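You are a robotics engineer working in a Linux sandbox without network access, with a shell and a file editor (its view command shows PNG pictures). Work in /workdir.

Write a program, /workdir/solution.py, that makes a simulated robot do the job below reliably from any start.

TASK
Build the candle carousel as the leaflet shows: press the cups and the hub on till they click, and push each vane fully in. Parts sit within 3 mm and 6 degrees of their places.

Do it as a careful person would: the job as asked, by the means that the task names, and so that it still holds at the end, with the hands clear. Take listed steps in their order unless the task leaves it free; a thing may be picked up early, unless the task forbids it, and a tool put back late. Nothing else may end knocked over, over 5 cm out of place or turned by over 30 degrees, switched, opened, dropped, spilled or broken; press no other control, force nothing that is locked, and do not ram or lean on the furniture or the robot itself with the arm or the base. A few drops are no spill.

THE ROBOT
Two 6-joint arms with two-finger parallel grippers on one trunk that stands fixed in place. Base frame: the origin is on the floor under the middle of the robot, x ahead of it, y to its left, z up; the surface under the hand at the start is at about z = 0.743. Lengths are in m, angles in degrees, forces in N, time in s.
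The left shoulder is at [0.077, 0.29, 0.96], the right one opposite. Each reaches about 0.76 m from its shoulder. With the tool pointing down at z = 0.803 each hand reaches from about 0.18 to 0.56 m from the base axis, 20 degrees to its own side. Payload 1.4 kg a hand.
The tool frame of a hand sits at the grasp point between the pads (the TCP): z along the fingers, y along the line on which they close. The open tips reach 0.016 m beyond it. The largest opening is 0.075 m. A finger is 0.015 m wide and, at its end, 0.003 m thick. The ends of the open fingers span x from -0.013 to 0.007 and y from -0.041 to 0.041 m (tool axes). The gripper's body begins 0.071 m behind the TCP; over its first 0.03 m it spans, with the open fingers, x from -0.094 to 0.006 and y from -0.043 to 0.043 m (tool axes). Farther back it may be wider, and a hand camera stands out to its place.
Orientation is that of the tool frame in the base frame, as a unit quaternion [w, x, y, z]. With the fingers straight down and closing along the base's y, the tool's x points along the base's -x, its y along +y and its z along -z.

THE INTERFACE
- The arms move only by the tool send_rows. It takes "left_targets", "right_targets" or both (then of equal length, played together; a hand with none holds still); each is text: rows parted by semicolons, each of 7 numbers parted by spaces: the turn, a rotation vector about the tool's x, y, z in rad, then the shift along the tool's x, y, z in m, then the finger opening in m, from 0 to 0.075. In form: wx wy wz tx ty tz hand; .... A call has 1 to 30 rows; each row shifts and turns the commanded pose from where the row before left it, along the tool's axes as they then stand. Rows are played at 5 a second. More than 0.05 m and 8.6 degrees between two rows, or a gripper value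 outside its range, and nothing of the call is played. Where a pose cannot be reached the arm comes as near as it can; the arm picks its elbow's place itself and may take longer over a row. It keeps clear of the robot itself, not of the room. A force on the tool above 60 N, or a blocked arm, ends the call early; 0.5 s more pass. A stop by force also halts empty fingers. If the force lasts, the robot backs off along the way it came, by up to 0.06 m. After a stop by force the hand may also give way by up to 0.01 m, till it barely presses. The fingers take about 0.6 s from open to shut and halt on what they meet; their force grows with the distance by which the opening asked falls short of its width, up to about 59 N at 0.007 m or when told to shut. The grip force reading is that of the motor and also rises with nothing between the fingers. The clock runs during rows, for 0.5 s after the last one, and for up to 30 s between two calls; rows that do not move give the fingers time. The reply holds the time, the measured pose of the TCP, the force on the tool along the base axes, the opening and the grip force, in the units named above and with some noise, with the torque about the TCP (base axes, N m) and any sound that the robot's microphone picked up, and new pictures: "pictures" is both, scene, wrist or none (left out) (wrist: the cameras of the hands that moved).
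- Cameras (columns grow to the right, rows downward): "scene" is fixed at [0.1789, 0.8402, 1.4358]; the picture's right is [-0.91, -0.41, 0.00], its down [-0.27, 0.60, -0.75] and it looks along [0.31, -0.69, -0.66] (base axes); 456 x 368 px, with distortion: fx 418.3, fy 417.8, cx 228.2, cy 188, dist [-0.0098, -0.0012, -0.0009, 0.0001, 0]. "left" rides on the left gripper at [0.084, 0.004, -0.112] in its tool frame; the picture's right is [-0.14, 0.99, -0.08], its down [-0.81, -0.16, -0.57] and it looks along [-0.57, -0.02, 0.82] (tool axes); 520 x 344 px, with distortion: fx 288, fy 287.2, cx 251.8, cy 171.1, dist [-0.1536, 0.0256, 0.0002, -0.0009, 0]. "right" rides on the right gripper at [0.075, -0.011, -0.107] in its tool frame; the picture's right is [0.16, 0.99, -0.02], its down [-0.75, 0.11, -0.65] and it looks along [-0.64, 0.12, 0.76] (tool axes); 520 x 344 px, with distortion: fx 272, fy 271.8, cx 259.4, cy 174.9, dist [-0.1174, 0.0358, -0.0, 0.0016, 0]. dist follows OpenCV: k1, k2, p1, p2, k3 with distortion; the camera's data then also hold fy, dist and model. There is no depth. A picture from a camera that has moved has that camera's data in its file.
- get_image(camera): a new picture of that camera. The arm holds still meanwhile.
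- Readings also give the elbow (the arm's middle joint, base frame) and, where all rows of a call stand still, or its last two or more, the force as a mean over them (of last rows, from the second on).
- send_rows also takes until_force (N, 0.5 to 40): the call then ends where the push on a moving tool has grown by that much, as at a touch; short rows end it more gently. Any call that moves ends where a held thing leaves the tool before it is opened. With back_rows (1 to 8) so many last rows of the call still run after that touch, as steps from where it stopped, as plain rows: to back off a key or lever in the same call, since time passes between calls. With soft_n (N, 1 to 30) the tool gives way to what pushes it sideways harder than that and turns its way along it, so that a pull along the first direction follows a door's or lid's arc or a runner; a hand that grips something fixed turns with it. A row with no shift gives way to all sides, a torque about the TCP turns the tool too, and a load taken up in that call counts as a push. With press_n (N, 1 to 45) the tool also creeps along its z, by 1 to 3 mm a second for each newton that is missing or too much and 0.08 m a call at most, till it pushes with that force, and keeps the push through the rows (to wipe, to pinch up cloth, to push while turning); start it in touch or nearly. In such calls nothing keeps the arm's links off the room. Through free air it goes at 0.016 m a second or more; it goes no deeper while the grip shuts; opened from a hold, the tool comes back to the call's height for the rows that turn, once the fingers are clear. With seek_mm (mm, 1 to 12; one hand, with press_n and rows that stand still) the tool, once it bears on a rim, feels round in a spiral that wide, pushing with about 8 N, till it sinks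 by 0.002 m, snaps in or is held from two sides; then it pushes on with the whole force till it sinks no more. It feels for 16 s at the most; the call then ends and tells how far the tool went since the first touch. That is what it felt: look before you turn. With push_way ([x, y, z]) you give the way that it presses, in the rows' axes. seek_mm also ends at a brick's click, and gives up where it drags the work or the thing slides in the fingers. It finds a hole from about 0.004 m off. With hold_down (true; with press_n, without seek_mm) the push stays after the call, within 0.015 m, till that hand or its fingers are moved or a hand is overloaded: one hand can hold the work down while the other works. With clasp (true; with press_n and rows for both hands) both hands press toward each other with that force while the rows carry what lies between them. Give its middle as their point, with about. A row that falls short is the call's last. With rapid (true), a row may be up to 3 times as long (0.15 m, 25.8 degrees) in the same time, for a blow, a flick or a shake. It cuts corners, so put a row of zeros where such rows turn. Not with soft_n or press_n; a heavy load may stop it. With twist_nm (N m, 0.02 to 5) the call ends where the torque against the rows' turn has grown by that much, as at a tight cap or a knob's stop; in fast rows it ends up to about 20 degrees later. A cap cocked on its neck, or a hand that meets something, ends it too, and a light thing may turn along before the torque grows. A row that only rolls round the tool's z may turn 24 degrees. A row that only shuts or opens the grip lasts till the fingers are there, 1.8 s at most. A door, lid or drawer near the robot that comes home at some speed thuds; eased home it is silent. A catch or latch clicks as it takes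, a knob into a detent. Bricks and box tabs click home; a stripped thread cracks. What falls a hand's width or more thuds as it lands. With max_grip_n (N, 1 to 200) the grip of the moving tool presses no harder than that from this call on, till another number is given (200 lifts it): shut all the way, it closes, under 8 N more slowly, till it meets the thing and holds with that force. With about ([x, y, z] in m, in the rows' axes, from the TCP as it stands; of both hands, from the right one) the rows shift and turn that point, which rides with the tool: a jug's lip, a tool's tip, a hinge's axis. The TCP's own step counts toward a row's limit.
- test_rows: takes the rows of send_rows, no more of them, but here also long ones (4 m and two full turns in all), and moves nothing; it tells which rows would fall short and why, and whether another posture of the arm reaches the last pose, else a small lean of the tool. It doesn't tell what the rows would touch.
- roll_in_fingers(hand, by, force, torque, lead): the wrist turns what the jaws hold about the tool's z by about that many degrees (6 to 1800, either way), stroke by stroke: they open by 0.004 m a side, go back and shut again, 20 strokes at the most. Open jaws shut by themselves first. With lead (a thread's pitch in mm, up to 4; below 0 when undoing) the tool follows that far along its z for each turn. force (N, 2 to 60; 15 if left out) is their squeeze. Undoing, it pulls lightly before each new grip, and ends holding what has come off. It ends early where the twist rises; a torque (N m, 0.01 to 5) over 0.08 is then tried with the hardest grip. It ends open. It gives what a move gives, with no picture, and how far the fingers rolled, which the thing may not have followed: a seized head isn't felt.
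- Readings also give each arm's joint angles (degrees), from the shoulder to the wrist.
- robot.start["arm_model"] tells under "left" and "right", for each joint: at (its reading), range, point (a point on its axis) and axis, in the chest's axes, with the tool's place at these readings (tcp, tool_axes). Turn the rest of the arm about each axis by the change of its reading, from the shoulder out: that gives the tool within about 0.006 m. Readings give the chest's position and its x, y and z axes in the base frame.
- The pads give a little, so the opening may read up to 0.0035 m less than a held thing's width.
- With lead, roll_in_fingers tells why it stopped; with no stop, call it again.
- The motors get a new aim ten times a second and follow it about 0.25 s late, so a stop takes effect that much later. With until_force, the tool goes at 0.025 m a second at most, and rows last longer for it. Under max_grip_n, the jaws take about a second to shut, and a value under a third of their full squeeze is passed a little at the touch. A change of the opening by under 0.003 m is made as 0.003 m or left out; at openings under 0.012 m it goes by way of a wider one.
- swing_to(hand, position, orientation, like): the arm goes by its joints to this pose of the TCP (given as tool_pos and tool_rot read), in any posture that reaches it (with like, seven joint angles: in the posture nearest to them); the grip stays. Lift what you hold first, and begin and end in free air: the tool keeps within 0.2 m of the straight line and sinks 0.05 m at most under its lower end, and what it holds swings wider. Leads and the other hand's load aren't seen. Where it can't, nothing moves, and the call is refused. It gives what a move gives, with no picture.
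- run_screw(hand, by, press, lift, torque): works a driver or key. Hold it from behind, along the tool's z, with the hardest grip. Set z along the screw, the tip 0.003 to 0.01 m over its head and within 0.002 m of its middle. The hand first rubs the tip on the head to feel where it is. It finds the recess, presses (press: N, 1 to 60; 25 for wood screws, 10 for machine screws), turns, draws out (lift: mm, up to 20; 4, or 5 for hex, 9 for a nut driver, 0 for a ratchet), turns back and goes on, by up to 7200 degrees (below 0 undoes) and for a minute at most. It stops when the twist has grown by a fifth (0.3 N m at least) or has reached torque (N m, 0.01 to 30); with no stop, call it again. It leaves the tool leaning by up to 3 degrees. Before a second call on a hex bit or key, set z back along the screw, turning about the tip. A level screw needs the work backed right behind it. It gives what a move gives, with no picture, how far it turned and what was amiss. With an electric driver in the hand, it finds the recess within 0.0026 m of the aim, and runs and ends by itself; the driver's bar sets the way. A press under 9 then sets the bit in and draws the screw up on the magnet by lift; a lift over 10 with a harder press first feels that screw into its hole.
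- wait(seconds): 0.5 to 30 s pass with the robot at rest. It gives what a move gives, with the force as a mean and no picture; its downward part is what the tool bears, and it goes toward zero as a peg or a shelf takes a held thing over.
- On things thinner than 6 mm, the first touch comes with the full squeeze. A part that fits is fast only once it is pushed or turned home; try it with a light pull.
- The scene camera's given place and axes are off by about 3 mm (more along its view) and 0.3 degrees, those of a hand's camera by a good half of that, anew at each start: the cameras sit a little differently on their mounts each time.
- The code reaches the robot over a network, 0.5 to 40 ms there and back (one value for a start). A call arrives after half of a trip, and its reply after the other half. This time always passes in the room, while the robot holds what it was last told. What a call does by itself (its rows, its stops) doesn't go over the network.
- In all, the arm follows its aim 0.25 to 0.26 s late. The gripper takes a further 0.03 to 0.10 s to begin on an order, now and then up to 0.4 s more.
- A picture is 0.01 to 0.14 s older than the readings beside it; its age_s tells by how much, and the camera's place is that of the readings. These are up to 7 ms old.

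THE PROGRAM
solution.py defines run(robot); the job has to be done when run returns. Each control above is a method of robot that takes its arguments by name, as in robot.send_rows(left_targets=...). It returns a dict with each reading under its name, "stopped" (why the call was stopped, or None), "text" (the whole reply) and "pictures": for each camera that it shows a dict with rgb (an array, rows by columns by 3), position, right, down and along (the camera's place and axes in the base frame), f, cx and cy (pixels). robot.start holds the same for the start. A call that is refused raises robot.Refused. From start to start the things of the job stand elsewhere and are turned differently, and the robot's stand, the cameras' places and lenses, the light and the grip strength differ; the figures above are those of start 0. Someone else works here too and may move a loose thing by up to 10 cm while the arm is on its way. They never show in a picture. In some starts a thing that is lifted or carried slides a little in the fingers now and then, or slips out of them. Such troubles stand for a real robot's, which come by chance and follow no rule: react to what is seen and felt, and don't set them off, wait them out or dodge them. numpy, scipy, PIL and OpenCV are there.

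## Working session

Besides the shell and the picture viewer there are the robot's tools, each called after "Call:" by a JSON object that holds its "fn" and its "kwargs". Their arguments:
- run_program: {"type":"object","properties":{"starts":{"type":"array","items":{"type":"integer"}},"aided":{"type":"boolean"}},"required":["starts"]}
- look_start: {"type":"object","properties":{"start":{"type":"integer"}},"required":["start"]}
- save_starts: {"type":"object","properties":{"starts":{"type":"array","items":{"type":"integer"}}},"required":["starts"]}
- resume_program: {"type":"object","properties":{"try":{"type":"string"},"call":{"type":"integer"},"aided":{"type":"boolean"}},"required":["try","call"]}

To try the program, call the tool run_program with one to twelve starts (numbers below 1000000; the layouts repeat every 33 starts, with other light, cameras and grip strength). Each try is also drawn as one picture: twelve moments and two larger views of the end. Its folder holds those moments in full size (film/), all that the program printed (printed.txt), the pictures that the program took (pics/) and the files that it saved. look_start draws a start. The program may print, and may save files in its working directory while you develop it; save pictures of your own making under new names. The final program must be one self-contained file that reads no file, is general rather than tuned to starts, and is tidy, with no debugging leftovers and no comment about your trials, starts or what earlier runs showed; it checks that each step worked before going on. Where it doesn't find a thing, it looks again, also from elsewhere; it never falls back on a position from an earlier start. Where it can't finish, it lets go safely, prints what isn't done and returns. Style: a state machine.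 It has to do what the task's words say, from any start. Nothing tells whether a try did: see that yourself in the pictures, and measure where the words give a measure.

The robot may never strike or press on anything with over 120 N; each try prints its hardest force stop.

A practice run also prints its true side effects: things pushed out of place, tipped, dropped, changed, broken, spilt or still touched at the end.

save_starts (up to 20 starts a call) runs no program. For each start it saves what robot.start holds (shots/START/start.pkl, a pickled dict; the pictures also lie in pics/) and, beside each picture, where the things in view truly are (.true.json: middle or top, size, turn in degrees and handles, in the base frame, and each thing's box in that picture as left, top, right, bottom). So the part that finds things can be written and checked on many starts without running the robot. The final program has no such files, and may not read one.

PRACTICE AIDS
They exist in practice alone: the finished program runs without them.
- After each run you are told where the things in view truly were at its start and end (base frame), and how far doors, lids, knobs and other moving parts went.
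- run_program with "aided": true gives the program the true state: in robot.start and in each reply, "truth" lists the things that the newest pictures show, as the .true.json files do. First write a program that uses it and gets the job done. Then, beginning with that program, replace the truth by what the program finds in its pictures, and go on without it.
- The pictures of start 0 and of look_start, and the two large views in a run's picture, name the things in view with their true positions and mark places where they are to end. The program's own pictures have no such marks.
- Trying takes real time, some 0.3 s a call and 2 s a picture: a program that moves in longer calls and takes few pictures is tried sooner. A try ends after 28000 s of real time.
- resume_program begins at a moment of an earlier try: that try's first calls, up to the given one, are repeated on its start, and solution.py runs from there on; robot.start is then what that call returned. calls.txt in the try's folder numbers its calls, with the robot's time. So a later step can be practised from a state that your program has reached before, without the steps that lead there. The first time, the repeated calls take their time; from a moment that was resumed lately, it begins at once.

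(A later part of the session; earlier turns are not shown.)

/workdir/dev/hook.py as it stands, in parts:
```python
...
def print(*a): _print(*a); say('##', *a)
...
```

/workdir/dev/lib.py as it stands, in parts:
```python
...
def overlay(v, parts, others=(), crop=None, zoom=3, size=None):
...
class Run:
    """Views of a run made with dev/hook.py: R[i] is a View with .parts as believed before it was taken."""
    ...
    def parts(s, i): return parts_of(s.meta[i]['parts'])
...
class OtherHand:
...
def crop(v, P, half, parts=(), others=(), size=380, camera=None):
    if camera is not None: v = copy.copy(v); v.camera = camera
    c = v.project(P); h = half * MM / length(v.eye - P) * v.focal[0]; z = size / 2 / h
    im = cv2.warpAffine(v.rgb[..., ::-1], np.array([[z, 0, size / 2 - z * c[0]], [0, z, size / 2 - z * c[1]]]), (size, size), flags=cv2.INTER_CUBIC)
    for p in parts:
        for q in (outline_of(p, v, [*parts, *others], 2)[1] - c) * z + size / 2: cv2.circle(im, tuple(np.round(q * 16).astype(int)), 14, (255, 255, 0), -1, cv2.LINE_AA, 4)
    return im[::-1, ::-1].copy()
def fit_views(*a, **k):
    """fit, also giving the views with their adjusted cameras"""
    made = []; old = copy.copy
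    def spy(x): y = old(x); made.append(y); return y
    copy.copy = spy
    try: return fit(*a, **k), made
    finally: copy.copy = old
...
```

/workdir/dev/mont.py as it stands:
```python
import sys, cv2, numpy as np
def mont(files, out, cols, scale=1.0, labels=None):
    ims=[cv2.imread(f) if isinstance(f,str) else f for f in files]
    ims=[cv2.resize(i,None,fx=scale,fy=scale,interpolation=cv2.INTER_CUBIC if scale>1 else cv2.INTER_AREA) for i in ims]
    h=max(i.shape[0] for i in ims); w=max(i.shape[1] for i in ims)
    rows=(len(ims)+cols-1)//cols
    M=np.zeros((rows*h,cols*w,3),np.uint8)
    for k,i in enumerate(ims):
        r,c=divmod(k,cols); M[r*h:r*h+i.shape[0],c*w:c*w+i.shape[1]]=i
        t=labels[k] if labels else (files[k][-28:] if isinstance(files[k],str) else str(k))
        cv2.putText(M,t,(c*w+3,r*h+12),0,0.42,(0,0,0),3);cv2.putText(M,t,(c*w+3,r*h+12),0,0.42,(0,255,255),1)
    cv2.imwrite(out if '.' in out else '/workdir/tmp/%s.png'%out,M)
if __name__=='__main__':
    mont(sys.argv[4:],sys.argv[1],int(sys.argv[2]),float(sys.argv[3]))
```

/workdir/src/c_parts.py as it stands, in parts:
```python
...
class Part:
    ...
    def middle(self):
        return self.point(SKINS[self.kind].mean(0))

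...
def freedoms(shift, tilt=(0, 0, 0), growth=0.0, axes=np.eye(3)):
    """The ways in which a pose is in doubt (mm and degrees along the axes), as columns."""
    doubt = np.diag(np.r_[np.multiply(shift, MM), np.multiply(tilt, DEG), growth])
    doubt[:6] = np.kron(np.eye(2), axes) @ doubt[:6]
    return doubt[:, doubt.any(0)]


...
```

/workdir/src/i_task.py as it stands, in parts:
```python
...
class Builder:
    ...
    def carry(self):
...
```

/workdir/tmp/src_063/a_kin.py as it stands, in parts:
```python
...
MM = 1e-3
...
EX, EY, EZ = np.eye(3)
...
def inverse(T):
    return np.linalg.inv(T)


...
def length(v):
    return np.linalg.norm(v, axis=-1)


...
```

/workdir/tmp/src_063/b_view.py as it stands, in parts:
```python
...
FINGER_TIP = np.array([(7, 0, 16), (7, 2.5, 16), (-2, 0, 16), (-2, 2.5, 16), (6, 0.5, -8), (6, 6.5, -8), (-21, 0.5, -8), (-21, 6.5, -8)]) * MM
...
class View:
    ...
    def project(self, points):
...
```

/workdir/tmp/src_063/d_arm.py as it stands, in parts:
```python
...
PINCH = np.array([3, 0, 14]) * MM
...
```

View /workdir/tmp/a.png

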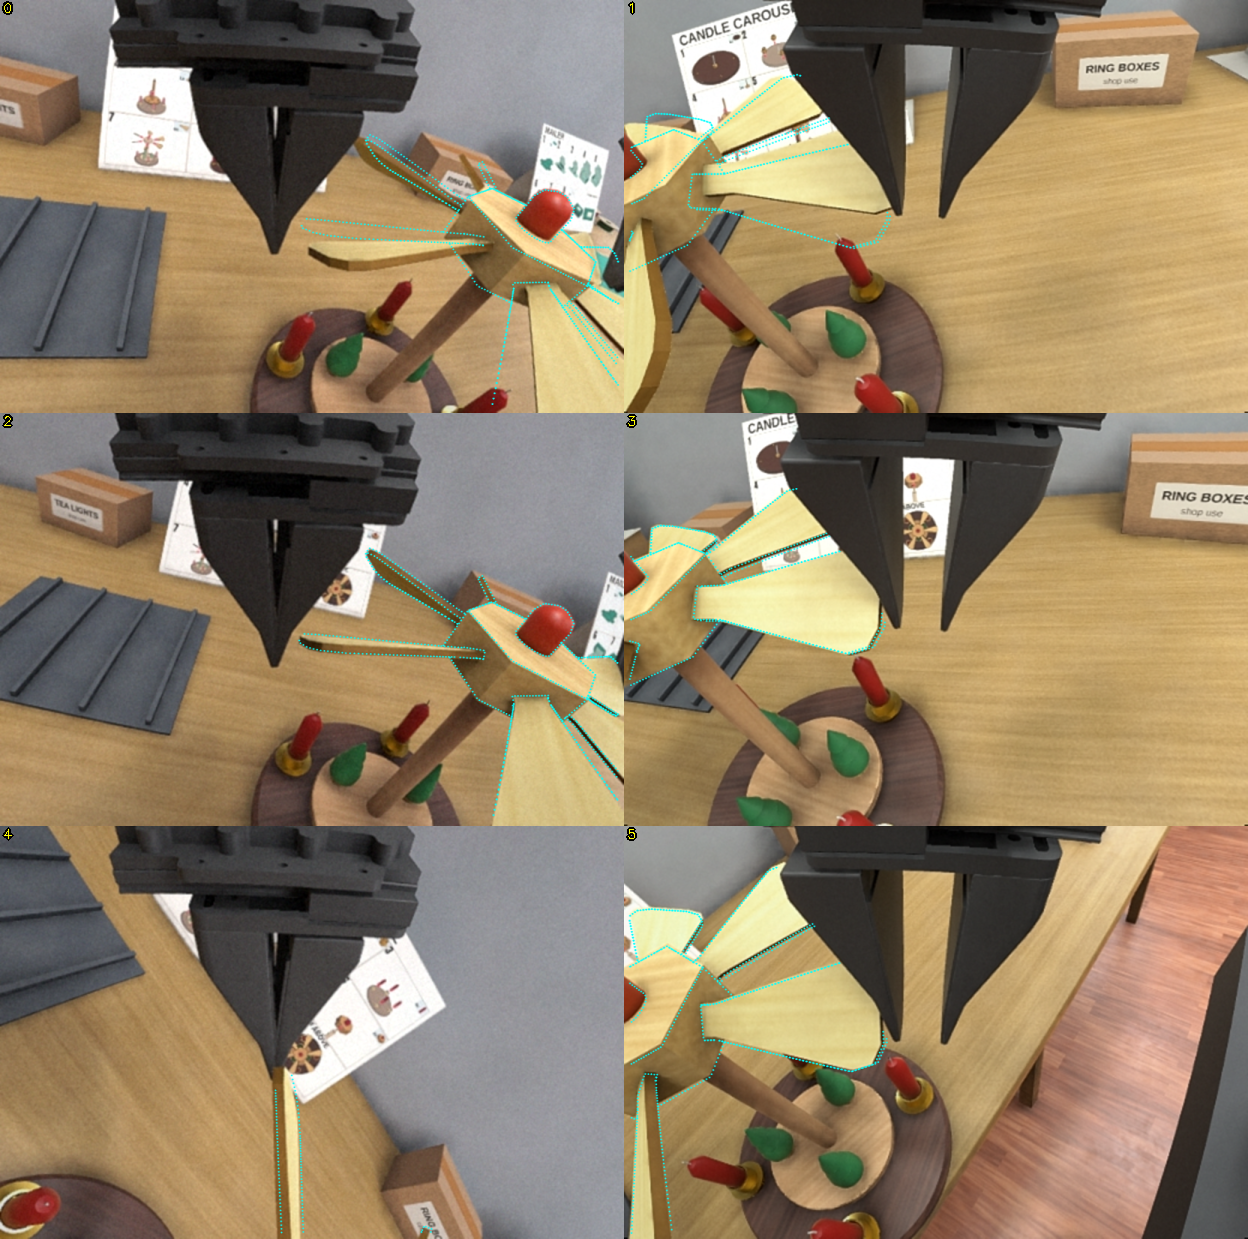

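```bash
cd /workdir/dev; cat > _a.py <<'E'
from lib import *
R=Run('065_start152')
print([(i,R.meta[i]['side'][0],round(R.meta[i]['width']*1000,1)) for i in (4,5,14,15,24,25,30,31,36,37,58,59)])
E
OMP_NUM_THREADS=1 python _a.py; grep -n "twirl" ../runs/063_start152/dev.txt | cut -c1-160; for r in 123 126; do echo == $r; head -32 ../runs/064_start$r/dev.txt | cut -c1-200; done
```

```text
[(4, 'l', 0.0), (5, 'r', 15.0), (14, 'l', 0.0), (15, 'r', 16.5), (24, 'l', 0.0), (25, 'r', 16.5), (30, 'l', 0.0), (31, 'r', 0.0), (36, 'l', 0.0), (37, 'r', 0.0), (58, 'l', 0.0), (59, 'r', 0.0)]
626:choose t1391 c1039 JOB twirl right hub [ 421.1 -129.5  953.6] -> [ 421.1 -129.5  953.6] turn -15 pitch 29 cost 0.0
631:  twirl t1408 c1049 
685:choose t1564 c1148 JOB twirl right hub [ 421.7 -129.4  953.1] -> [ 421.7 -129.4  953.1] turn 75 pitch 30 cost 0.0
690:  twirl t1584 c1158 
749:choose t1795 c1293 JOB twirl right hub [ 422.4 -129.3  953.2] -> [ 422.4 -129.3  953.2] turn 30 pitch 30 cost 0.0
754:  twirl t1809 c1303 
814:choose t2010 c1431 JOB twirl right hub [ 422.5 -129.6  953.1] -> [ 422.5 -129.6  953.1] turn 45 pitch 30 cost 0.0
819:  twirl t2028 c1441 
904:choose t2400 c1653 JOB twirl right hub [ 421.8 -128.5  953.2] -> [ 421.8 -128.5  953.2] turn 75 pitch 30 cost 0.1
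909:  twirl t2418 c1664 
== 123
  survey t104 c88 parts 20
choose t104 c88 JOB carry right candle [380.8 -69.7 748.1] -> [ 480.  -280.   751.2] pitch 29 cost 0.0
      fit confirm [28] candle 0.85 [ 0.4  0.2 -0.1] [0. 0. 0.]
      fit confirm [28, 29] candle 0.91 [-0.1  0.3 -0. ] [0. 0. 0.]
      fit confirm [28, 29, 30] candle 0.92 [-0.4 -0.1  0.5] [0. 0. 0.]
  approach t130 c99 miss [0.5 0.4 0.6]
  grasp t133 c100 width 16.6 of 17.7
  lift t136 c102 
      fit check_hold [31] candle 0.88 [0.1 0.8 0.1] [-0.7  0.8 -0. ]
      fit check_hold [31] candle 0.87 [ 0.5  1.  -0.4] [-1.8  2.3 -0.2]
      fit check_hold [31] candle 0.42 [ 2.3  1.8 -4.8] [-0.5 -0.3 -0. ]
      fit check_hold [31] candle 0.44 [6.6 4.6 7.9] [ 2.9 -5.6 -0.1]
  carry t140 c105 hold [-0.9  1.1 -0.3] [ 0.3  1.  -0.1]
      fit check_hold [32] candle 0.89 [ 0.2  0.5 -0. ] [ 0.6 -0.8  0. ]
      fit check_hold [32] candle 0.89 [0.  0.5 0.2] [ 0.7 -1.6  0.1]
      fit check_hold [32] candle 0.89 [ 0.1  0.5 17.8] [ 0.7 -1.6  0. ]
      fit check_hold [32] candle 0.33 [2.9 0.9 8.8] [ 0.8 -3.9  0. ]
  set_down t144 c110 
  release t148 c112 
      fit confirm [33, 34] candle 0.96 [-0.  -0.7 -1.4] [ 0.  0. -0.]
  review t156 c117 
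choose t156 c117 JOB carry left spindle [ 554.8 -144.6  751.1] -> [340.  410.  751.2] pitch 52 cost 0.4
      fit confirm [35] spindle 0.81 [ 1.5 -0.1  0.3] [0.  0.  0.8]
      fit confirm [35, 36] spindle 0.84 [-0.2 -0.3 -0.1] [0.  0.  0.4]
      fit confirm [35, 36, 37] spindle 0.87 [-0.1 -0.1  0. ] [ 0.   0.  -0.5]
  approach t175 c131 miss [ 1.1 -0.4  0.3]
  grasp t177 c132 width 16.3 of 17.7
  lift t180 c134 
      fit check_hold [38] spindle 0.73 [0.4 1.  0.7] [0.2 0.1 0.8]
      fit check_hold [38] spindle 0.74 [0.4 1.1 1. ] [0.3 0.1 0.9]
      fit check_hold [38] spindle 0.58 [ 3.3 -2.   5.3] [-1.7 -1.7 -0. ]
      fit check_hold [38] spindle 0.65 [ -0.3   1.  -16. ] [-0.4 -0.1  0.1]
== 126
  survey t105 c88 parts 20
choose t105 c88 JOB carry right cup [372.1  64.5 733.3] -> [ 500.  -220.   735.2] pitch 29 cost 0.0
      fit confirm [28] cup 0.70 [-1.  -0.2 -0. ] [ 0.  0. -0.]
      fit confirm [28, 29] cup 0.66 [ 0.   0.2 -0.3] [ 0.  0. -0.]
      fit confirm [28, 29, 30] cup 0.63 [-0.  -0.1  0. ] [ 0.  0. -0.]
  approach t132 c100 miss [ 0.1  0.1 -0.7]
  grasp t135 c101 width 22.0 of 21.8
  lift t138 c103 
      fit check_hold [31] cup 0.60 [0.4 0.2 0.2] [ 0.5 -0.4 -0.2]
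      fit check_hold [31] cup 0.59 [0.5 0.3 0.1] [ 0.5 -0.3 -0.3]
  carry t143 c106 hold [-0.3 -0.3  0.7] [-0.  -0.9  0.2]
      fit check_hold [32] cup 0.57 [-0.5 -0.2  0.4] [-0.4 -0.7 -0. ]
      fit check_hold [32] cup 0.57 [-0.6 -0.2  0.5] [-0.2 -0.6 -0. ]
  set_down t148 c112 
  release t151 c114 
      turn cup -0.0
      fit confirm [33, 34] cup 0.64 [ 1.7  0.7 -1.7] [ 0.  0. -0.]
  review t160 c119 
choose t160 c119 JOB slide left foot [529.3 126.7 735.2] -> [440.   80.  735.2] turn -30 pitch 29 cost 0.0
      fit confirm [35] foot 0.81 [ 0.8  1.5 -0.4] [ 0.   0.  -0.5]
      fit confirm [35, 36] foot 0.81 [ 0.1  0.4 -0.6] [0.  0.  0.1]
      fit confirm [35, 36, 37] foot 0.83 [-0.1 -0.2 -0.6] [0. 0. 0.]
  approach t179 c131 miss [-0.6 -0.  -0.5]
  grasp t182 c132 width 5.0 of 5.1
     pull 1.0 2 foot at [528.9 128.6 734.8]
     pull 2.0 2 foot at [529.3 128.5 737.3]
     pull 2.0 19 foot at [439.1  79.5 740. ]
     pull 1.0 2 foot at [436.4  82.  737.2]
     pull 0.0 1 foot at [438.   81.4 733.3]
     pull 0.0 1 foot at [438.2  80.8 734. ]
     pull 0.0 1 foot at [438.5  80.5 734.3]
  slide t191 c139 
```

```bash
cd /workdir/dev; for r in 123 126; do echo == $r; grep -n -B12 -A14 "foot is not where" ../runs/064_start$r/dev.txt | grep -v check_hold | cut -c1-160; done
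```

```text
== 123
52-     pull 4.0 2 foot at [469.1  58.1 754.9]
53-     pull 4.0 21 foot at [452.7 -61.2 761.1]
54-     pull 2.0 2 foot at [449.8 -58.4 754.5]
55-     pull 0.0 1 foot at [448.1 -56.7 750.1]
56-     pull 0.0 1 foot at [448.  -56.9 750.5]
57-     pull 0.0 1 foot at [449.3 -58.1 750.1]
58-  slide t238 c173 
59-  release t243 c175 
60-      fit likeness [46] foot 0.10 [0.1 0.5 1. ] [ 0.5  1.5 -1.3]
61-      turn foot 0.0
62-      fit confirm [45, 46] foot 0.39 [1.  2.6 1. ] [-0. -0. -0.]
63-      fit likeness [46] foot 0.09 [0.  0.1 0.7] [ 1.5  0.2 -1.5]
64:## Setback in 'review': a foot is not where it was
65-  recover t253 c183 
66-      fit likeness [47] foot 0.04 [ 0.2 -0.5 -0.1] [ 0.1  0.1 -0. ]
67-      fit likeness [48] foot 0.01 [-0.2  0.5  0.5] [-0.3 -0.4  0. ]
68-      fit likeness [49] foot 0.05 [-0.7 -0.7  0.1] [ 0.7 -0.   0.3]
69-      fit find_standing [49, 48, 47] foot 0.52 [ 0.7  0.7 -0.8] [0. 0. 0.]
70-      fit find_standing [49, 48, 47] foot 0.79 [-0.1  0.1 -0.1] [ 0.   0.  -0.1]
71-      turn foot -1.0
72-  search t283 c196 parts 20
73-choose t283 c196 JOB slide right foot [490.9  -0.7 750.4] -> [450.  -60.  750.4] turn 1 pitch 29 cost 0.1
74-      fit confirm [50] foot 0.73 [0.6 0.4 0.8] [-0.  -0.   0.1]
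75-      fit confirm [50, 51] foot 0.79 [-1.5  0.2 -0.3] [-0.  -0.  -0.4]
76-      fit confirm [50, 51, 52] foot 0.78 [-0.2  0.3 -0.2] [ 0. -0. -0.]
77-  approach t296 c207 miss [ 0.5  0.4 -0.9]
78-  grasp t298 c208 width 5.1 of 5.3
== 126
26-     pull 2.0 2 foot at [529.3 128.5 737.3]
27-     pull 2.0 19 foot at [439.1  79.5 740. ]
28-     pull 1.0 2 foot at [436.4  82.  737.2]
29-     pull 0.0 1 foot at [438.   81.4 733.3]
30-     pull 0.0 1 foot at [438.2  80.8 734. ]
31-     pull 0.0 1 foot at [438.5  80.5 734.3]
32-  slide t191 c139 
33-  release t194 c141 
34-      fit likeness [39] foot 0.07 [-0.  -1.  -0.2] [-1.1 -1.3 -0. ]
35-      turn foot 1.0
36-      fit confirm [38, 39] foot 0.40 [-0.2  1.3 -1. ] [-0.  -0.  -0.8]
37-      fit likeness [39] foot 0.06 [ 0.5  0.1 -0.1] [-0.4 -0.8 -0. ]
38:## Setback in 'review': a foot is not where it was
39-  recover t207 c149 
40-      fit likeness [40] foot 0.01 [-0.4  0.5 -0.4] [-0.1  0.5  0. ]
41-      fit likeness [41] foot 0.07 [ 0.8 -1.4  1.5] [-0.8  0.4  0.8]
42-      fit likeness [42] foot 0.05 [ 0.1 -0.6 -0.1] [-0.4 -1.1 -0. ]
43-      fit find_standing [41, 42, 40] foot 0.56 [-0.8  1.3 -0.3] [0. 0. 0.]
44-      fit find_standing [41, 42, 40] foot 0.83 [-0.  -0.1 -0.3] [ 0.   0.  -0.6]
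45-      turn foot 2.0
46-  search t230 c161 parts 20
47-choose t230 c161 JOB slide right foot [509.4  83.1 734.7] -> [440.   80.  734.7] turn -2 pitch 29 cost 0.1
48-      fit confirm [43] foot 0.78 [-3.2 -0.5  0.1] [ 0.   0.  -0.6]
49-      fit confirm [43, 44] foot 0.78 [ 0.   0.  -0.3] [-0.  0.  0.]
50-      fit confirm [43, 44, 45] foot 0.77 [ 0.3 -0.1 -0.1] [-0.   0.  -0.1]
51-  approach t251 c175 miss [ 0.3  0.5 -0. ]
52-  grasp t253 c176 width 5.0 of 5.1
```

```bash
cd /workdir/dev; cat > _a.py <<'E'
from lib import *
ims=[]
for run,ids in (('064_start123',(45,46)),('064_start126',(38,39))):
    R=Run(run)
    for i in ids:
        P=R.parts(i); ims.append(cv2.resize(overlay(R[i],[p for p in P if p.kind=='foot'],P,zoom=2),None,fx=.5,fy=.5,interpolation=cv2.INTER_AREA))
mont(ims,'a',2)
E
OMP_NUM_THREADS=1 python _a.py; sed -n 176,183p ../runs/064_start123/calls.txt | cut -c1-200; cat ../runs/064_start123/printed.txt | head -30
```

```text
176 243.5 s send_rows
177 243.5 s get_image
178 248.1 s send_rows
179 248.8 s send_rows
180 248.8 s get_image
181 249.9 s swing_to
182 250.6 s swing_to
183 252.8 s send_rows
Setback in 'review': a foot is not where it was
A cup is fitted.
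The cup did not go home; trying again.
The cup did not go home; trying again.
The cup did not go home; trying again.
The cup did not go home; trying again.
A cup is fitted.
A cup is fitted.
A cup is fitted.
Not done: 4 x candle not fitted, 1 x spindle not fitted, 3 x fir not fitted, 1 x hub not fitted, 6 x vane not fitted.
```

View /workdir/tmp/a.png

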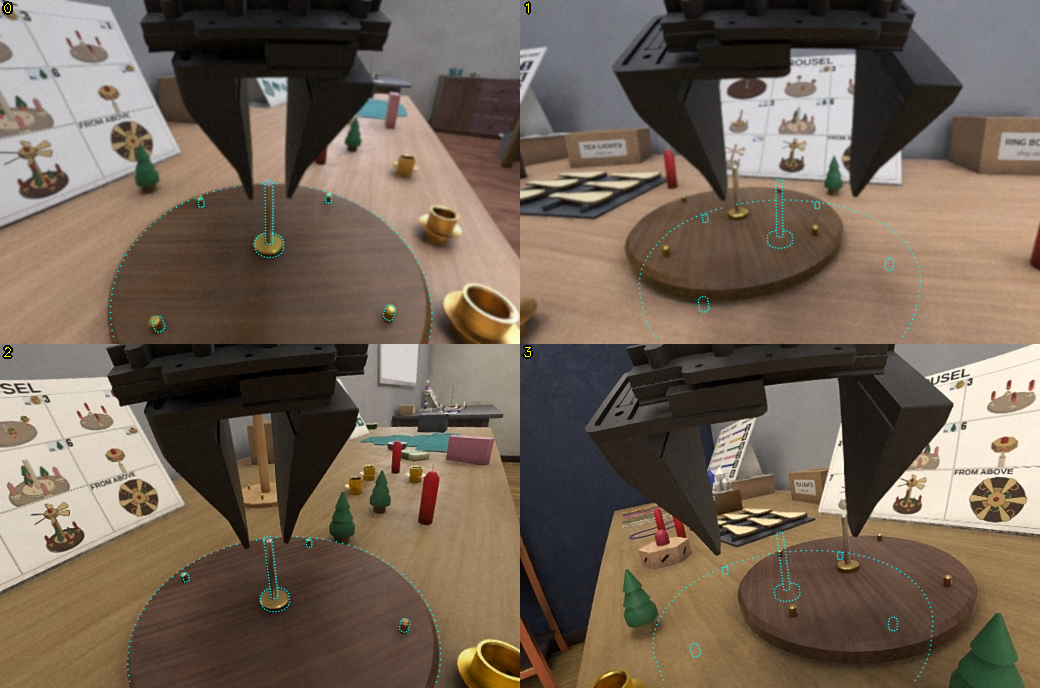

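```bash
cd /workdir/dev; for r in 121 123; do echo == $r; grep -v "check_hold\|fit \|pull" ../runs/064_start$r/dev.txt | awk '/JOB carry .* cup/{p=1} p' | grep -v "approach\|grasp\|lift\|release\|carry t" | cut -c1-130 | grep -B22 -A3 "did not go" | head -120; done
```

```text
== 121
      push 20 0.0 left 6.1 [ 1.   0.3 18.1]
      push 20 0.3 left 6.0 [-1.4 -2.2 17.9]
      push 20 0.0 left 5.9 [-0.2  0.4 18.1]
      push 28 0.0 left 6.9 [-1.1 -0.3 25.6]
      push 28 0.3 left 6.6 [ 1.3  1.  25.8]
      push 28 0.0 left 6.7 [-1.3 -0.7 25.2]
      push 35 0.0 left 2.8 [ 1.2  0.8 31.8]
      push 35 0.3 left 2.6 [ 1.3  0.1 32.3]
      push 35 0.0 left 2.3 [-0.8 -1.7 32.8]
      push 35 0.0 left 2.3 [-0.6 -1.1 31.9]
      push 35 0.3 left 2.3 [ 2.3  0.7 33.6]
      push 35 0.0 left 2.3 [-1.3 -1.5 31.7]
      push 42 0.0 left 2.9 [ 1.9  2.4 39.2]
      push 42 0.3 left 3.1 [-0.2 -2.  37.8]
      push 42 0.0 left 3.2 [-0.8 -1.4 38.3]
      push 48 0.0 left 3.9 [ 0.4 -0.2 44.3]
      push 48 0.3 left 4.2 [ 2.4  2.2 41.1]
      push 48 0.0 left 4.1 [ 1.9  1.4 43.5]
      push 54 0.0 left 4.7 [ 0.4  0.6 48.8]
      push 54 0.3 left 4.5 [ 4.4  1.8 49. ]
      push 54 0.0 left 4.5 [-1.   0.3 48.3]
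  press t283 c203 rel [1.2 2.8 4.8] [ 1.1  0.4 -0.5]
## The cup did not go home; trying again.
    sway 14.5 rel [1.2 2.8 4.8] [ 1.1  0.4 -0.5]
    seen rel [ 4.  -3.4  5.2] [-0.1  0.  -0.3]
  back_out t294 c212 
  sight t299 c217 rel [ 4.3 -5.4 35. ] [-0.2 -0.  -0.4]
    seen rel [ 0.8  4.  18.9] [ 0.  -0.2  0. ]
    seen rel [-0.2 -1.5 11.8] [-0.1  0.1  0.1]
    seen rel [ 0.9  0.3 10. ] [-0.2 -0.1 -0.1]
    seen rel [ 0.1 -0.6 10.2] [-0.2  0.1 -0.1]
  align t315 c245 rel [-0.2 -1.   9.4] [-0.1  0.1  0.2]
    sway 15.5 rel [ 0.8 -0.6  2.7] [ 0.  -0.2  0.1]
    rub rel [ 0.7 -2.5  3.3] [-0.1  0.  -0.1] rel [2.9 0.3 1.3] [ 0.4 -0.4  0.1]
    sway 16.2 rel [2.8 0.4 1.4] [ 0.4 -0.5  0.1]
  insert t337 c255 rel [ 1.2 -2.8  2.5] [-0.2 -0.   0.1]
## The cup did not go home; trying again.
    seen rel [ 2.5 -0.4  3.7] [-0.2 -0.  -0.9]
  back_out t345 c263 
  sight t354 c268 rel [ 1.4 -3.3 37.1] [-0.5 -0.  -1.7]
    seen rel [-0.4 -2.  20.2] [-0.  -0.   0.2]
    seen rel [ 0.2  0.1 11. ] [ 0.1  0.  -0. ]
  align t366 c287 rel [-0.4 -1.   7.9] [-0.  -0.   0.1]
    sway 17.0 rel [0.7 0.4 3.4] [-0.  -0.   0.1]
    rub rel [ 1.  -0.6  4.8] [-0.   0.3  0. ] rel [ 0.6 -0.1  3.8] [ 0.1 -0.1 -0.1]
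    sway 16.4 rel [0.9 0.1 3. ] [ 0.1  0.  -0. ]
  insert t388 c297 rel [ 2.1 -0.6  5. ] [ 0.1  0.  -0.2]
## The cup did not go home; trying again.
    seen rel [2.6 1.1 5.5] [ 0.1  0.  -0.6]
  back_out t396 c305 
  recover t401 c310 
--
    seen rel [-0.6 -1.1 19.6] [ 0.  -0.  -0.1]
    seen rel [-1.6  0.  11.1] [ 0.1  0.1 -0.1]
  align t474 c366 rel [-0.5  0.1  9.2] [ 0.1  0.1 -0. ]
    sway 3.0 rel [-0.4  0.3  8.2] [0.1 0.  0. ]
  insert t480 c370 rel [-1.   0.   8.2] [ 0.4 -0.5 -0.1]
  lower t481 c371 rel [ 0.1 -0.1  7.9] [ 0.4 -0.5 -0.1]
      push 5 0.0 left 8.4 [ 1.5 -2.1  5.3]
      push 5 0.1 left 8.5 [0.  0.3 5.4]
      push 5 0.0 left 8.5 [ 0.3 -0.6  4.5]
      push 12 0.0 left 8.2 [ 3.5 -4.2 12.4]
      push 12 0.3 left 8.3 [ 1.7 -1.5  9.6]
      push 12 0.0 left 8.3 [ 1.8 -2.  12.2]
      push 20 0.0 left 8.7 [ 1.2 -1.3 18.6]
      push 20 0.3 left 8.6 [ 2.2 -1.5 17.7]
      push 20 0.0 left 8.3 [-2.3  4.6 17.7]
      push 28 0.0 left 7.8 [-1.8  1.5 24.4]
      push 28 0.3 left 7.7 [ 0.9 -0.4 25.6]
      push 28 0.0 left 7.7 [-1.7  0.8 24.4]
      push 35 0.0 left 5.7 [ 0.5 -1.3 30.8]
   !! 506.1 {'heard': 'snap', 'stopped in row 6 (left hand)': 'the force on the tool passed its limit at 60 N (the readings are fr
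## Setback in 'press': stopped in row 6 (left hand): the force on the tool passed its limit at 60 N (the readings are from after t
  recover t508 c388 
## The cup did not go home; trying again.
  back_out t508 c388 
      push 5 0.0 left 1.6 [ 2.6 -2.4  5.8]
  press t511 c391 rel [ 0.4 -0.1  1. ] [ 0.3 -0.1 -0.2]
--
  sight t551 c418 rel [ 0.2 -2.4 37.6] [-0.1 -0.1 -0. ]
    seen rel [-2.7 -0.8 21.3] [-0.3  0.1 -0. ]
    seen rel [-0.1 -0.1 12.6] [-0.   0.1 -0. ]
  align t558 c430 rel [0.2 0.4 9.7] [ 0.2 -0.1 -0.1]
    sway 2.8 rel [0.9 0.  8.2] [ 0.  -0.2 -0. ]
  insert t564 c434 rel [ 1.  -1.1  8.4] [ 0.7  0.4 -0.2]
  lower t565 c435 rel [-0.1  0.2  7.9] [ 0.3  0.1 -0. ]
      push 5 0.0 left 8.8 [-3.  -1.3  4.1]
      push 5 0.1 left 8.6 [1.7 1.5 4.3]
      push 5 0.0 left 8.4 [-1.6 -0.5  4.7]
      push 12 0.0 left 8.6 [-3.  -1.1  9.8]
      push 12 0.3 left 8.2 [-2.8 -1.7 10. ]
      push 12 0.0 left 7.7 [-2.3  0.  11.3]
      push 20 0.0 left 8.5 [-0.3 -0.2 17.8]
      push 20 0.3 left 8.5 [ 1.1 -1.4 18.7]
      push 20 0.0 left 8.4 [-3.2 -1.3 16.9]
      push 28 0.0 left 7.8 [ 0.5  0.9 24.5]
      push 28 0.3 left 7.4 [ 2.3  1.3 26.2]
      push 28 0.0 left 7.3 [-1.5  0.5 23.7]
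   !! 589.7 {'heard': 'snap', 'stopped in row 2 (right hand)': 'the force on the tool passed its limit at 60 N (the readings are f
## Setback in 'press': stopped in row 2 (right hand): the force on the tool passed its limit at 60 N (the readings are from after 
  recover t591 c451 
## The cup did not go home; trying again.
  back_out t591 c451 
      push 5 0.0 left 1.0 [-3.2 -1.5  3.9]
  press t594 c454 rel [-0.6  0.6  0.5] [ 0.4  0.3 -0. ]
--
    seen rel [-1.2 -0.2 17.9] [ 0.  -0.1  0. ]
    seen rel [-0.7  0.1 12.3] [ 0. -0.  0.]
  align t789 c601 rel [-0.2  0.1  9.8] [-0.   0.1  0. ]
    sway 2.6 rel [-0.3 -0.4  7.6] [-0.1 -0.  -0. ]
  insert t795 c605 rel [-0.2 -0.8  8.1] [ 0.5  0.4 -0.2]
  lower t796 c606 rel [-0.   0.2  6.8] [ 0.5  0.2 -0.2]
      push 5 0.0 left 7.8 [-3.2 -1.8  4.1]
      push 5 0.1 left 8.0 [ 0.5 -0.4  4.5]
      push 5 0.0 left 8.1 [1.5 0.8 5.7]
      push 12 0.0 left 8.4 [-0.   0.3 10.2]
      push 12 0.3 left 7.8 [-2.2 -2.  11.2]
      push 12 0.0 left 7.7 [-1.  -0.4 10.4]
      push 20 0.0 left 8.4 [-3.  -1.8 17.5]
      push 20 0.3 left 8.2 [ 0.5 -0.3 18.6]
== 123
      push 12 0.3 left 8.0 [ 3.6  0.6 11. ]
      push 12 0.0 left 7.7 [-1.4 -0.9  9.3]
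      push 20 0.0 left 7.3 [-1.6 -0.6 17.6]
      push 20 0.3 left 7.1 [ 2.5 -0.2 18.6]
      push 20 0.0 left 7.0 [-0.4 -0.1 17.2]
   !! 385.0 {'heard': 'snap'}
      push 28 0.0 left 4.2 [-1.1 -0.5 23.8]
  press t387 c276 rel [0.4 1.1 0.9] [ 0.3 -0.1  0. ]
    seen rel [ 1.3  0.3 -3.7] [-0.   0.  -0.1]
## A cup is fitted.
  inspect t391 c280 
choose t391 c280 JOB carry right cup [ 326.9 -159.3  748.7] -> [359.5 -41.4 768.3] pitch 0 cost 0.0
  sight t423 c302 rel [ 0.7 -1.5 39.4] [ 0.   0.3 -0.3]
    seen rel [-1.9  0.2 19. ] [-0.   0.1 -0.1]
    seen rel [1.2 2.2 5.1] [-0.   0.1  0. ]
    seen rel [0.4 0.7 8.6] [-0.1  0.   0. ]
    seen rel [0.2 0.2 8.9] [-0.1  0.2  0. ]
  align t435 c325 rel [ 0.1 -0.2  9.4] [-0.1  0.  -0. ]
    sway 15.2 rel [0.9 0.5 1.7] [ 0.1 -0.2  0. ]
    rub rel [ 1.5 -1.8  3.8] [-0.1  0.1 -0.3] rel [-0.5 -2.7 -1.2] [-0.5  0.6 -0.3]
    sway 14.7 rel [ 1.3 -1.2 -1.6] [-0.  -0.1 -0.2]
  insert t456 c335 rel [ 0.  -3.   2.2] [-0.3  0.3 -0.4]
## The cup did not go home; trying again.
    seen rel [-0.8 -3.3  2.9] [-0.3  0.3 -0.5]
  back_out t464 c343 
  sight t478 c349 rel [-2.6 -5.6 39.1] [-0.5  0.6 -0.5]
    seen rel [ 0.8  1.1 16.9] [ 0.1 -0.2 -0.1]
    seen rel [ 0.   0.3 13.5] [-0.1 -0.   0. ]
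  align t488 c365 rel [0.7 0.5 9.7] [ 0.1 -0.2  0. ]
    sway 14.4 rel [0.8 0.8 1.4] [ 0.2 -0.2  0. ]
    rub rel [ 3.1 -2.8  4.9] [-0.  -0.1 -0.4] rel [ 0.9 -2.8  0.4] [ 0.1  0.2 -0.5]
    sway 14.5 rel [ 1.5 -1.2 -1.2] [ 0.1  0.1 -0.3]
  insert t509 c375 rel [ 2.1 -3.4  1.4] [ 0.   0.3 -0.4]
## The cup did not go home; trying again.
    seen rel [ 1.  -3.5  2.9] [-0.   0.1 -0.5]
  back_out t517 c383 
  sight t528 c389 rel [ 1.2 -3.3 37.9] [-0.   0.2 -0.8]
    seen rel [ 0.2 -1.1 20.7] [ 0.2 -0.  -0.3]
    seen rel [ 0.6 -0.3 11.9] [0.1 0.1 0.1]
  align t534 c400 rel [ 0.4 -0.3 10.3] [ 0.2 -0.  -0.1]
    sway 15.0 rel [1.8 1.1 1.3] [ 0.4 -0.2 -0.1]
    rub rel [ 2.4 -2.2  3.4] [ 0.1  0.2 -0.3] rel [ 2.3 -0.1  0. ] [ 0.5  0.2 -0.5]
    sway 10.1 rel [2.1 1.3 0. ] [ 0.4 -0.1 -0.2]
  insert t555 c410 rel [ 2.  -2.6  1. ] [ 0.   0.4 -0.6]
## The cup did not go home; trying again.
    seen rel [1.5 2.5 1.3] [ 0.   0.4 -1.6]
  back_out t563 c418 
  sight t574 c424 rel [ 1.7  2.4 38.8] [ 0.   0.6 -1.9]
    seen rel [-0.2 -0.2 21.7] [ 0.2 -0.3 -0.5]
    seen rel [0.1 0.1 9.5] [ 0.   0.  -0.1]
    seen rel [0.4 0.3 7.9] [-0.   0.1 -0.1]
    seen rel [0.4 0.7 9.8] [ 0.2 -0.  -0.1]
  align t585 c446 rel [0.3 0.2 9.4] [ 0.1 -0.1 -0.1]
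    sway 15.2 rel [1.6 1.3 2.3] [ 0.3 -0.3 -0.1]
    rub rel [ 2.5 -2.1  3.6] [ 0.   0.  -0.3] rel [-0.2 -0.9 -0.6] [ 0.2  0.5 -0.4]
    sway 15.9 rel [ 0.4  0.6 -0.1] [ 0.4  0.1 -0.2]
  insert t606 c456 rel [ 1.6 -3.1  2.3] [-0.1  0.2 -0.4]
## The cup did not go home; trying again.
    seen rel [ 3.9 -0.5  3.2] [-0.   0.1 -1.1]
  back_out t614 c464 
  set_down t628 c472 
```

```bash
cd /workdir/dev; cat mf.py; awk '/choose t391/{p=1} p' ../runs/064_start123/dev.txt | grep "fit\|carry t" | head -24 | cut -c1-190;  awk '/JOB carry .* cup/{p=1} p' ../runs/064_start121/dev.txt | grep -v push | head -46 | cut -c1-190
```

```text
# mf.py RUN kind basekind i j ...: redo Builder.measure on views (i,i+1) and draw with the adjusted cameras
from lib import *
R=Run(sys.argv[1]); ims=[]
for i in map(int,sys.argv[4:]):
    P=R.parts(i+1); V=[R[i],R[i+1]]; tip=carry(V[1].other[0],PINCH)
    c=min((p for p in P if p.kind==sys.argv[2] and not p.seat),key=lambda p:length(p.middle()-tip))
    b=min((p for p in P if p.kind==sys.argv[3]),key=lambda p:length(p.place-c.place)); c0,b0=c.pose,b.pose
    others=[p for p in P if p.seat or p.kind=='foot' or length((p.place-P[0].place)[:2])>.1]+[OtherHand(V)]
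    s,W=fit_views({b:freedoms((1.5,1.5,1),(0,0,.3)),c:freedoms([1.5]*3,[0 if c.kind=='cup' else 1.5]*3)},V,others,1.5*MM)
    print(i,np.round(s,2),(b.pose-b0)[:3,3]*1000,(c.pose-c0)[:3,3]*1000,[round(length(v.eye-c.place),2) for v in V],[((w.camera@inverse(v.camera)@c.pose-c.pose)[:3,3]*1000).round(1) for v,w in zip(V,W)])
    ims+=[crop(w,c.place,42,[c,b],others) for w in W]
mont(ims,'a',4)
      fit confirm [66] cup 0.70 [ 0.5  1.  -0.4] [0. 0. 0.]
      fit confirm [66, 67] cup 0.67 [-0.2 -0.8  0.7] [0. 0. 0.]
      fit confirm [66, 67, 68] cup 0.64 [ 0.1 -0.1  0.1] [0. 0. 0.]
      fit check_hold [69] cup 0.74 [ 1.2  1.3 -3.8] [-0. -0.  0.]
      fit check_hold [69] cup 0.74 [ 1.5  1.4 -4.5] [-0. -0.  0.]
  carry t415 c297 hold [-1.1  0.8 -0.7] [-0.   0.   0.1]
      fit check_hold [70, 71] cup 0.59 [-0.2  0.5  0.9] [0. 0. 0.]
      fit check_hold [70, 71] cup 0.58 [-0.2  0.6  1. ] [0. 0. 0.]
      fit sight [70, 71] foot 0.73 [-0.2  1.5 -0.8] [-0.  -0.   0.2]
      fit measure [72, 73] foot 0.75 [ 0.6 -0.  -0.2] [ 0. -0. -0.] cup 0.49 [-1.7  1.1  0.5] [-0. -0. -0.]
      fit measure [74, 75] foot 0.75 [-0.9 -0.4  1.3] [-0. -0. -0.] cup 0.39 [ 1.2  2.1 -4.9] [-0. -0. -0.]
      fit measure [76, 77] foot 0.75 [ 0.3  0.2 -0.2] [-0.   0.  -0.1] cup 0.46 [-0.   0.7 -1.7] [-0.  0. -0.]
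      fit measure [78, 79] foot 0.77 [-0.2  0.3 -0.1] [0. 0. 0.] cup 0.48 [ 0.7  0.5 -1.1] [-0.  0. -0.]
      fit measure [80, 81] foot 0.75 [ 0.7  0.4 -0.6] [-0.  -0.   0.1] cup 0.45 [-0.1  0.   0. ] [ 0. -0.  0.]
      fit check_hold [83, 84] cup 0.53 [ 0.2 -2.7  1.4] [-0. -0.  0.]
      fit check_hold [83, 84] cup 0.53 [ 0.  -3.   1.6] [-0. -0.  0.]
      fit sight [83, 84] foot 0.74 [ 0.4 -1.1 -0. ] [ 0.  -0.  -0.1]
      fit measure [85, 86] foot 0.74 [ 0.  -0.3  0.6] [-0. -0. -0.] cup 0.46 [ 0.6  1.6 -1.8] [ 0. -0.  0.]
      fit measure [87, 88] foot 0.74 [ 0.1  0.3 -0.3] [ 0. -0.  0.] cup 0.42 [0.3 0.4 0.3] [-0.  0.  0.]
      fit measure [89, 90] foot 0.74 [ 0.9  0.3 -1. ] [ 0.  0. -0.] cup 0.51 [-0.1  0.1  0.5] [-0. -0.  0.]
      fit check_hold [92, 93] cup 0.57 [-0.5 -1.4  2.6] [-0. -0. -0.]
      fit check_hold [92, 93] cup 0.56 [-0.6 -1.5  2.9] [-0. -0. -0.]
      fit sight [92, 93] foot 0.72 [-1.3 -1.   1. ] [-0.  -0.   0.4]
      fit measure [94, 95] foot 0.70 [ 0.5  0.3 -0.2] [-0. -0. -0.] cup 0.52 [-0.3 -1.1  1.3] [-0.  0.  0.]
choose t162 c117 JOB carry right cup [ 293.8 -253.1  740.8] -> [348.8  -3.5 759.7] pitch 0 cost 0.0
      fit confirm [33] cup 0.67 [-0.   0.8 -0.3] [ 0.  0. -0.]
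      fit confirm [33, 34] cup 0.65 [-0.2 -0.3  0.8] [ 0.  0. -0.]
      fit confirm [33, 34, 35] cup 0.63 [ 0.2  0.2 -0.5] [ 0.  0. -0.]
  approach t181 c128 miss [0.5 0.1 0.4]
  grasp t184 c130 width 22.4 of 22.4
  lift t187 c132 
      fit check_hold [36] cup 0.68 [ 1.7  1.1 -3.4] [0. 0. 0.]
      fit check_hold [36] cup 0.68 [ 2.   1.2 -3.9] [0. 0. 0.]
  carry t194 c135 hold [-1.9  0.4  0.2] [ 0.1 -0.1  0.2]
      fit check_hold [37, 38] cup 0.51 [ 0.2  0.9 -1.1] [0. 0. 0.]
      fit check_hold [37, 38] cup 0.50 [ 0.3  1.  -1.2] [0. 0. 0.]
      fit sight [37, 38] foot 0.77 [-0.3 -0.7  0.9] [ 0.  -0.   0.2]
  sight t199 c140 rel [ 2.1  0.5 34.8] [-0.3  0.  -0.1]
      fit measure [39, 40] foot 0.76 [ 0.2 -0.1  0.2] [ 0.   0.  -0.1] cup 0.45 [-0.8  0.8  0. ] [-0. -0.  0.]
    seen rel [-1.1  0.7 17.2] [0.1 0.2 0.1]
      fit measure [41, 42] foot 0.76 [-0.1 -0.2 -0.1] [ 0.  0. -0.] cup 0.45 [-0.3  0.6  0.5] [ 0.  0. -0.]
    seen rel [-0.3  1.5 12.2] [0.1 0.  0.1]
      fit measure [43, 44] foot 0.74 [ 0.1  0.  -0.1] [ 0.  0. -0.] cup 0.45 [-0.1  0.4  0.2] [ 0. -0. -0.]
    seen rel [-1.4 -0.  10. ] [-0.   0.2  0. ]
  align t212 c162 rel [ 0.7 -0.1  9.8] [-0.  -0.2  0. ]
    sway 18.8 rel [1.2 2.1 3.7] [ 0.4 -0.3 -0. ]
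    rub rel [ 3.5 -0.9  5.1] [ 0.3 -0.1 -0.1] rel [1.5 0.3 3. ] [0.1 0.2 0. ]
    sway 7.6 rel [1.4 1.4 2.5] [0.2 0.  0.2]
  insert t234 c172 rel [ 1.8 -1.4  3.6] [ 0.1  0.2 -0.1]
  lower t235 c173 rel [0.8 0.6 3.4] [ 0.3 -0.  -0.2]
  press t283 c203 rel [1.2 2.8 4.8] [ 1.1  0.4 -0.5]
## The cup did not go home; trying again.
    sway 14.5 rel [1.2 2.8 4.8] [ 1.1  0.4 -0.5]
      fit measure [45] foot 0.74 [-2.   1.5 -0.4] [-0.   0.   0.1] cup 0.67 [ 0.1 -0.1  0.1] [0. 0. 0.]
    seen rel [ 4.  -3.4  5.2] [-0.1  0.  -0.3]
  back_out t294 c212 
      fit check_hold [47, 48] cup 0.57 [ 1.6 -1.4 -2.2] [-0.  0.  0.]
      fit check_hold [47, 48] cup 0.57 [ 1.6 -1.5 -2.4] [-0.  0.  0.]
      fit sight [47, 48] foot 0.77 [ 0.8 -0.2 -0.5] [ 0.  -0.   0.2]
  sight t299 c217 rel [ 4.3 -5.4 35. ] [-0.2 -0.  -0.4]
      fit measure [49, 50] foot 0.72 [ 0.6 -1.5  0.4] [0. 0. 0.] cup 0.40 [-0.   1.1 -0.4] [-0. -0.  0.]
    seen rel [ 0.8  4.  18.9] [ 0.  -0.2  0. ]
      fit measure [51, 52] foot 0.74 [-0.2  1.  -0.6] [-0.  -0.  -0.2] cup 0.52 [-0.4  0.3 -0.2] [-0.  0. -0.]
    seen rel [-0.2 -1.5 11.8] [-0.1  0.1  0.1]
      fit measure [53, 54] foot 0.74 [ 0.1 -0.7  0.3] [-0. -0.  0.] cup 0.48 [ 0.2  0.2 -0.3] [-0. -0.  0.]
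    seen rel [ 0.9  0.3 10. ] [-0.2 -0.1 -0.1]
      fit measure [55, 56] foot 0.72 [ 0.1 -0.1  0.1] [-0. -0. -0.] cup 0.48 [ 0.5 -0.2  0.2] [-0.  0.  0.]
    seen rel [ 0.1 -0.6 10.2] [-0.2  0.1 -0.1]
  align t315 c245 rel [-0.2 -1.   9.4] [-0.1  0.1  0.2]
    sway 15.5 rel [ 0.8 -0.6  2.7] [ 0.  -0.2  0.1]
```

```bash
cd /workdir/dev; OMP_NUM_THREADS=1 python mf.py 064_start121 cup foot 43 55; cp ../tmp/a.png ../tmp/b.png; OMP_NUM_THREADS=1 python mf.py 064_start123 cup foot 72 78; python -c "
import cv2,numpy as np
cv2.imwrite('/workdir/tmp/a.png',np.vstack([cv2.imread('/workdir/tmp/b.png'),cv2.imread('/workdir/tmp/a.png')]))"
```

```text
43 [0.74 0.45] [ 0.07  0.02 -0.07] [-0.06  0.42  0.16] [np.float64(0.16), np.float64(0.33)] [array([-1.2,  1.3,  1.5]), array([-1.9, -0.2, -0.9])]
55 [0.72 0.48] [ 0.07 -0.11  0.08] [ 0.5  -0.2   0.19] [np.float64(0.16), np.float64(0.33)] [array([-1.3,  1.2,  0.4]), array([-2.1,  0.8, -0.6])]
72 [0.75 0.49] [ 0.61 -0.   -0.24] [-1.67  1.14  0.54] [np.float64(0.16), np.float64(0.26)] [array([-1.2,  1.4,  0.4]), array([ 0.2, -1.4, -2.3])]
78 [0.77 0.48] [-0.2   0.3  -0.09] [ 0.68  0.46 -1.1 ] [np.float64(0.17), np.float64(0.26)] [array([-2. ,  1.4,  0.8]), array([-0.8, -1.3, -1.2])]
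```

View /workdir/tmp/a.png

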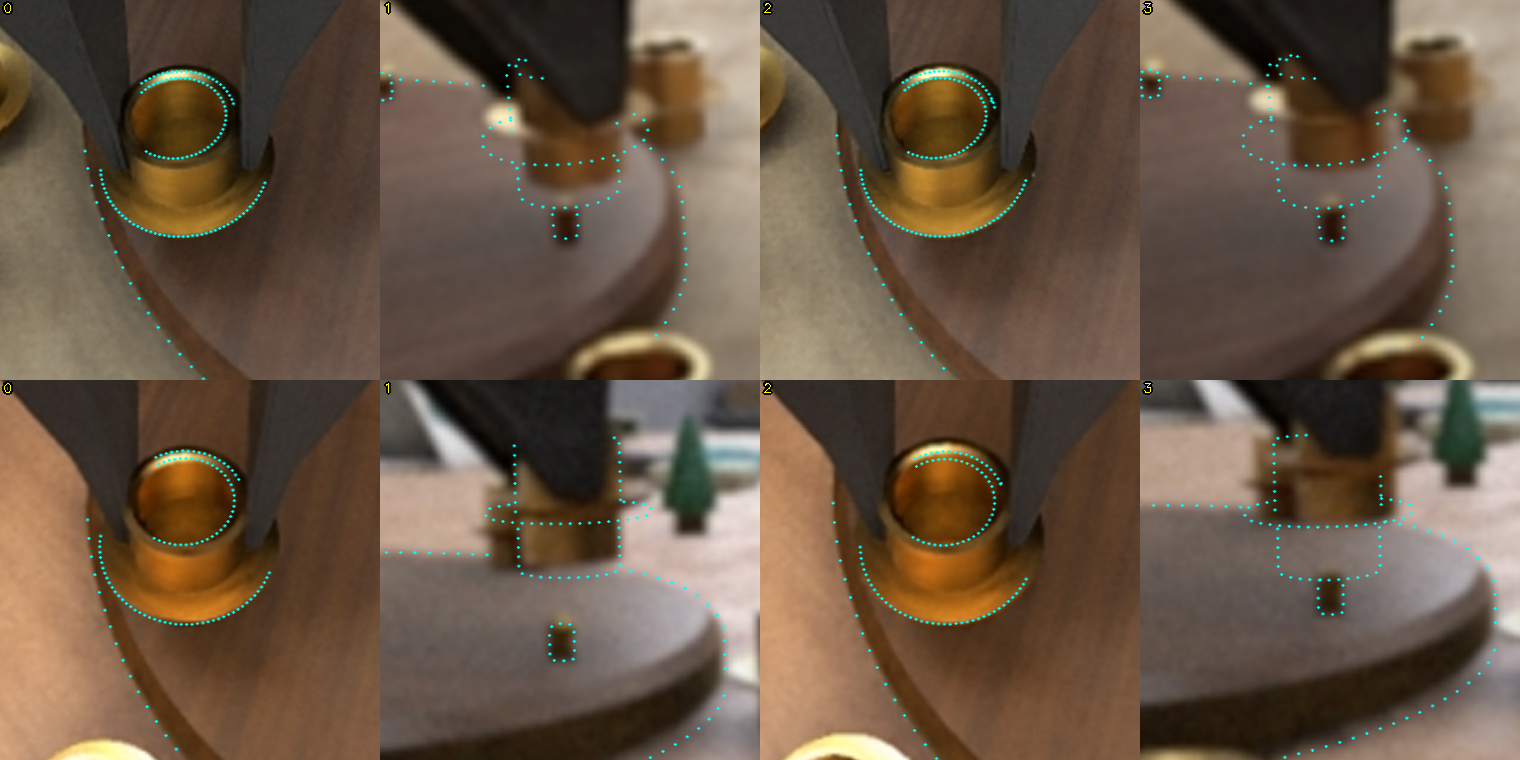

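```bash
cd /workdir/dev; cat > _a.py <<'E'
from lib import *
ims=[]
def one(run,i):
    R=Run(run); P=R.parts(i+1); V=[R[i],R[i+1]]; tool,w=V[1].other; tip=carry(tool,PINCH)
    c=min((p for p in P if p.kind=='cup' and not p.seat),key=lambda p:length(p.middle()-tip)); b=P[0]
    others=[p for p in P if p is not c]+[OtherHand(V)]
    s,W=fit_views({b:freedoms((1.5,1.5,1),(0,0,.3))},V,others,1.5*MM)
    print(run,i,'hold',(inverse(tool)@c.pose)[:3,3]*1000, c.scale)
    for v in W:
        im=crop(v,c.place+.008*EZ,36,[c,b],others)[::-1,::-1].copy()
        cc=v.project(c.place+.008*EZ); h=36*MM/length(v.eye-c.place-.008*EZ)*v.focal[0]; z=190/h
        for way in (1,-1):
            q=(v.project(carry(tool,(FINGER_TIP+EY*w/2)*(1,way,1)))-cc)*z+190
            cv2.polylines(im,[cv2.convexHull(q.astype(np.int32))],True,(0,255,0),1)
        ims.append(im[::-1,::-1].copy())
for a in (('064_start121',37),('064_start121',43),('064_start123',70),('064_start123',72)): one(*a)
mont(ims,'a',4)
E
OMP_NUM_THREADS=1 python _a.py; grep -n "FINGER_TIP =\|FINGER_ROOT =" -A1 ../src/*.py
```

```text
064_start121 37 hold [ 0.53  0.39 31.85] 0.9732213406062696
064_start121 43 hold [-0.68  2.5  32.46] 0.9732213406062696
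064_start123 70 hold [ 1.4   0.82 31.11] 0.9857781215961311
064_start123 72 hold [ 1.17  1.36 30.19] 0.9857781215961311
../src/b_view.py:7:FINGER_TIP = np.array([(7, 0, 16), (7, 2.5, 16), (-2, 0, 16), (-2, 2.5, 16), (6, 0.5, -8), (6, 6.5, -8), (-21, 0.5, -8), (-21, 6.5, -8)]) * MM
../src/b_view.py:8:FINGER_ROOT = np.array([(6, 0.5, -8), (6, 6.5, -8), (-21, 0.5, -8), (-50, 2, -45), (-94, 3, -66), (3, 2, -70),
../src/b_view.py-9-                        (3, 26.5, -70), (3, 24.5, -56), (-94, 26, -70)]) * MM
```

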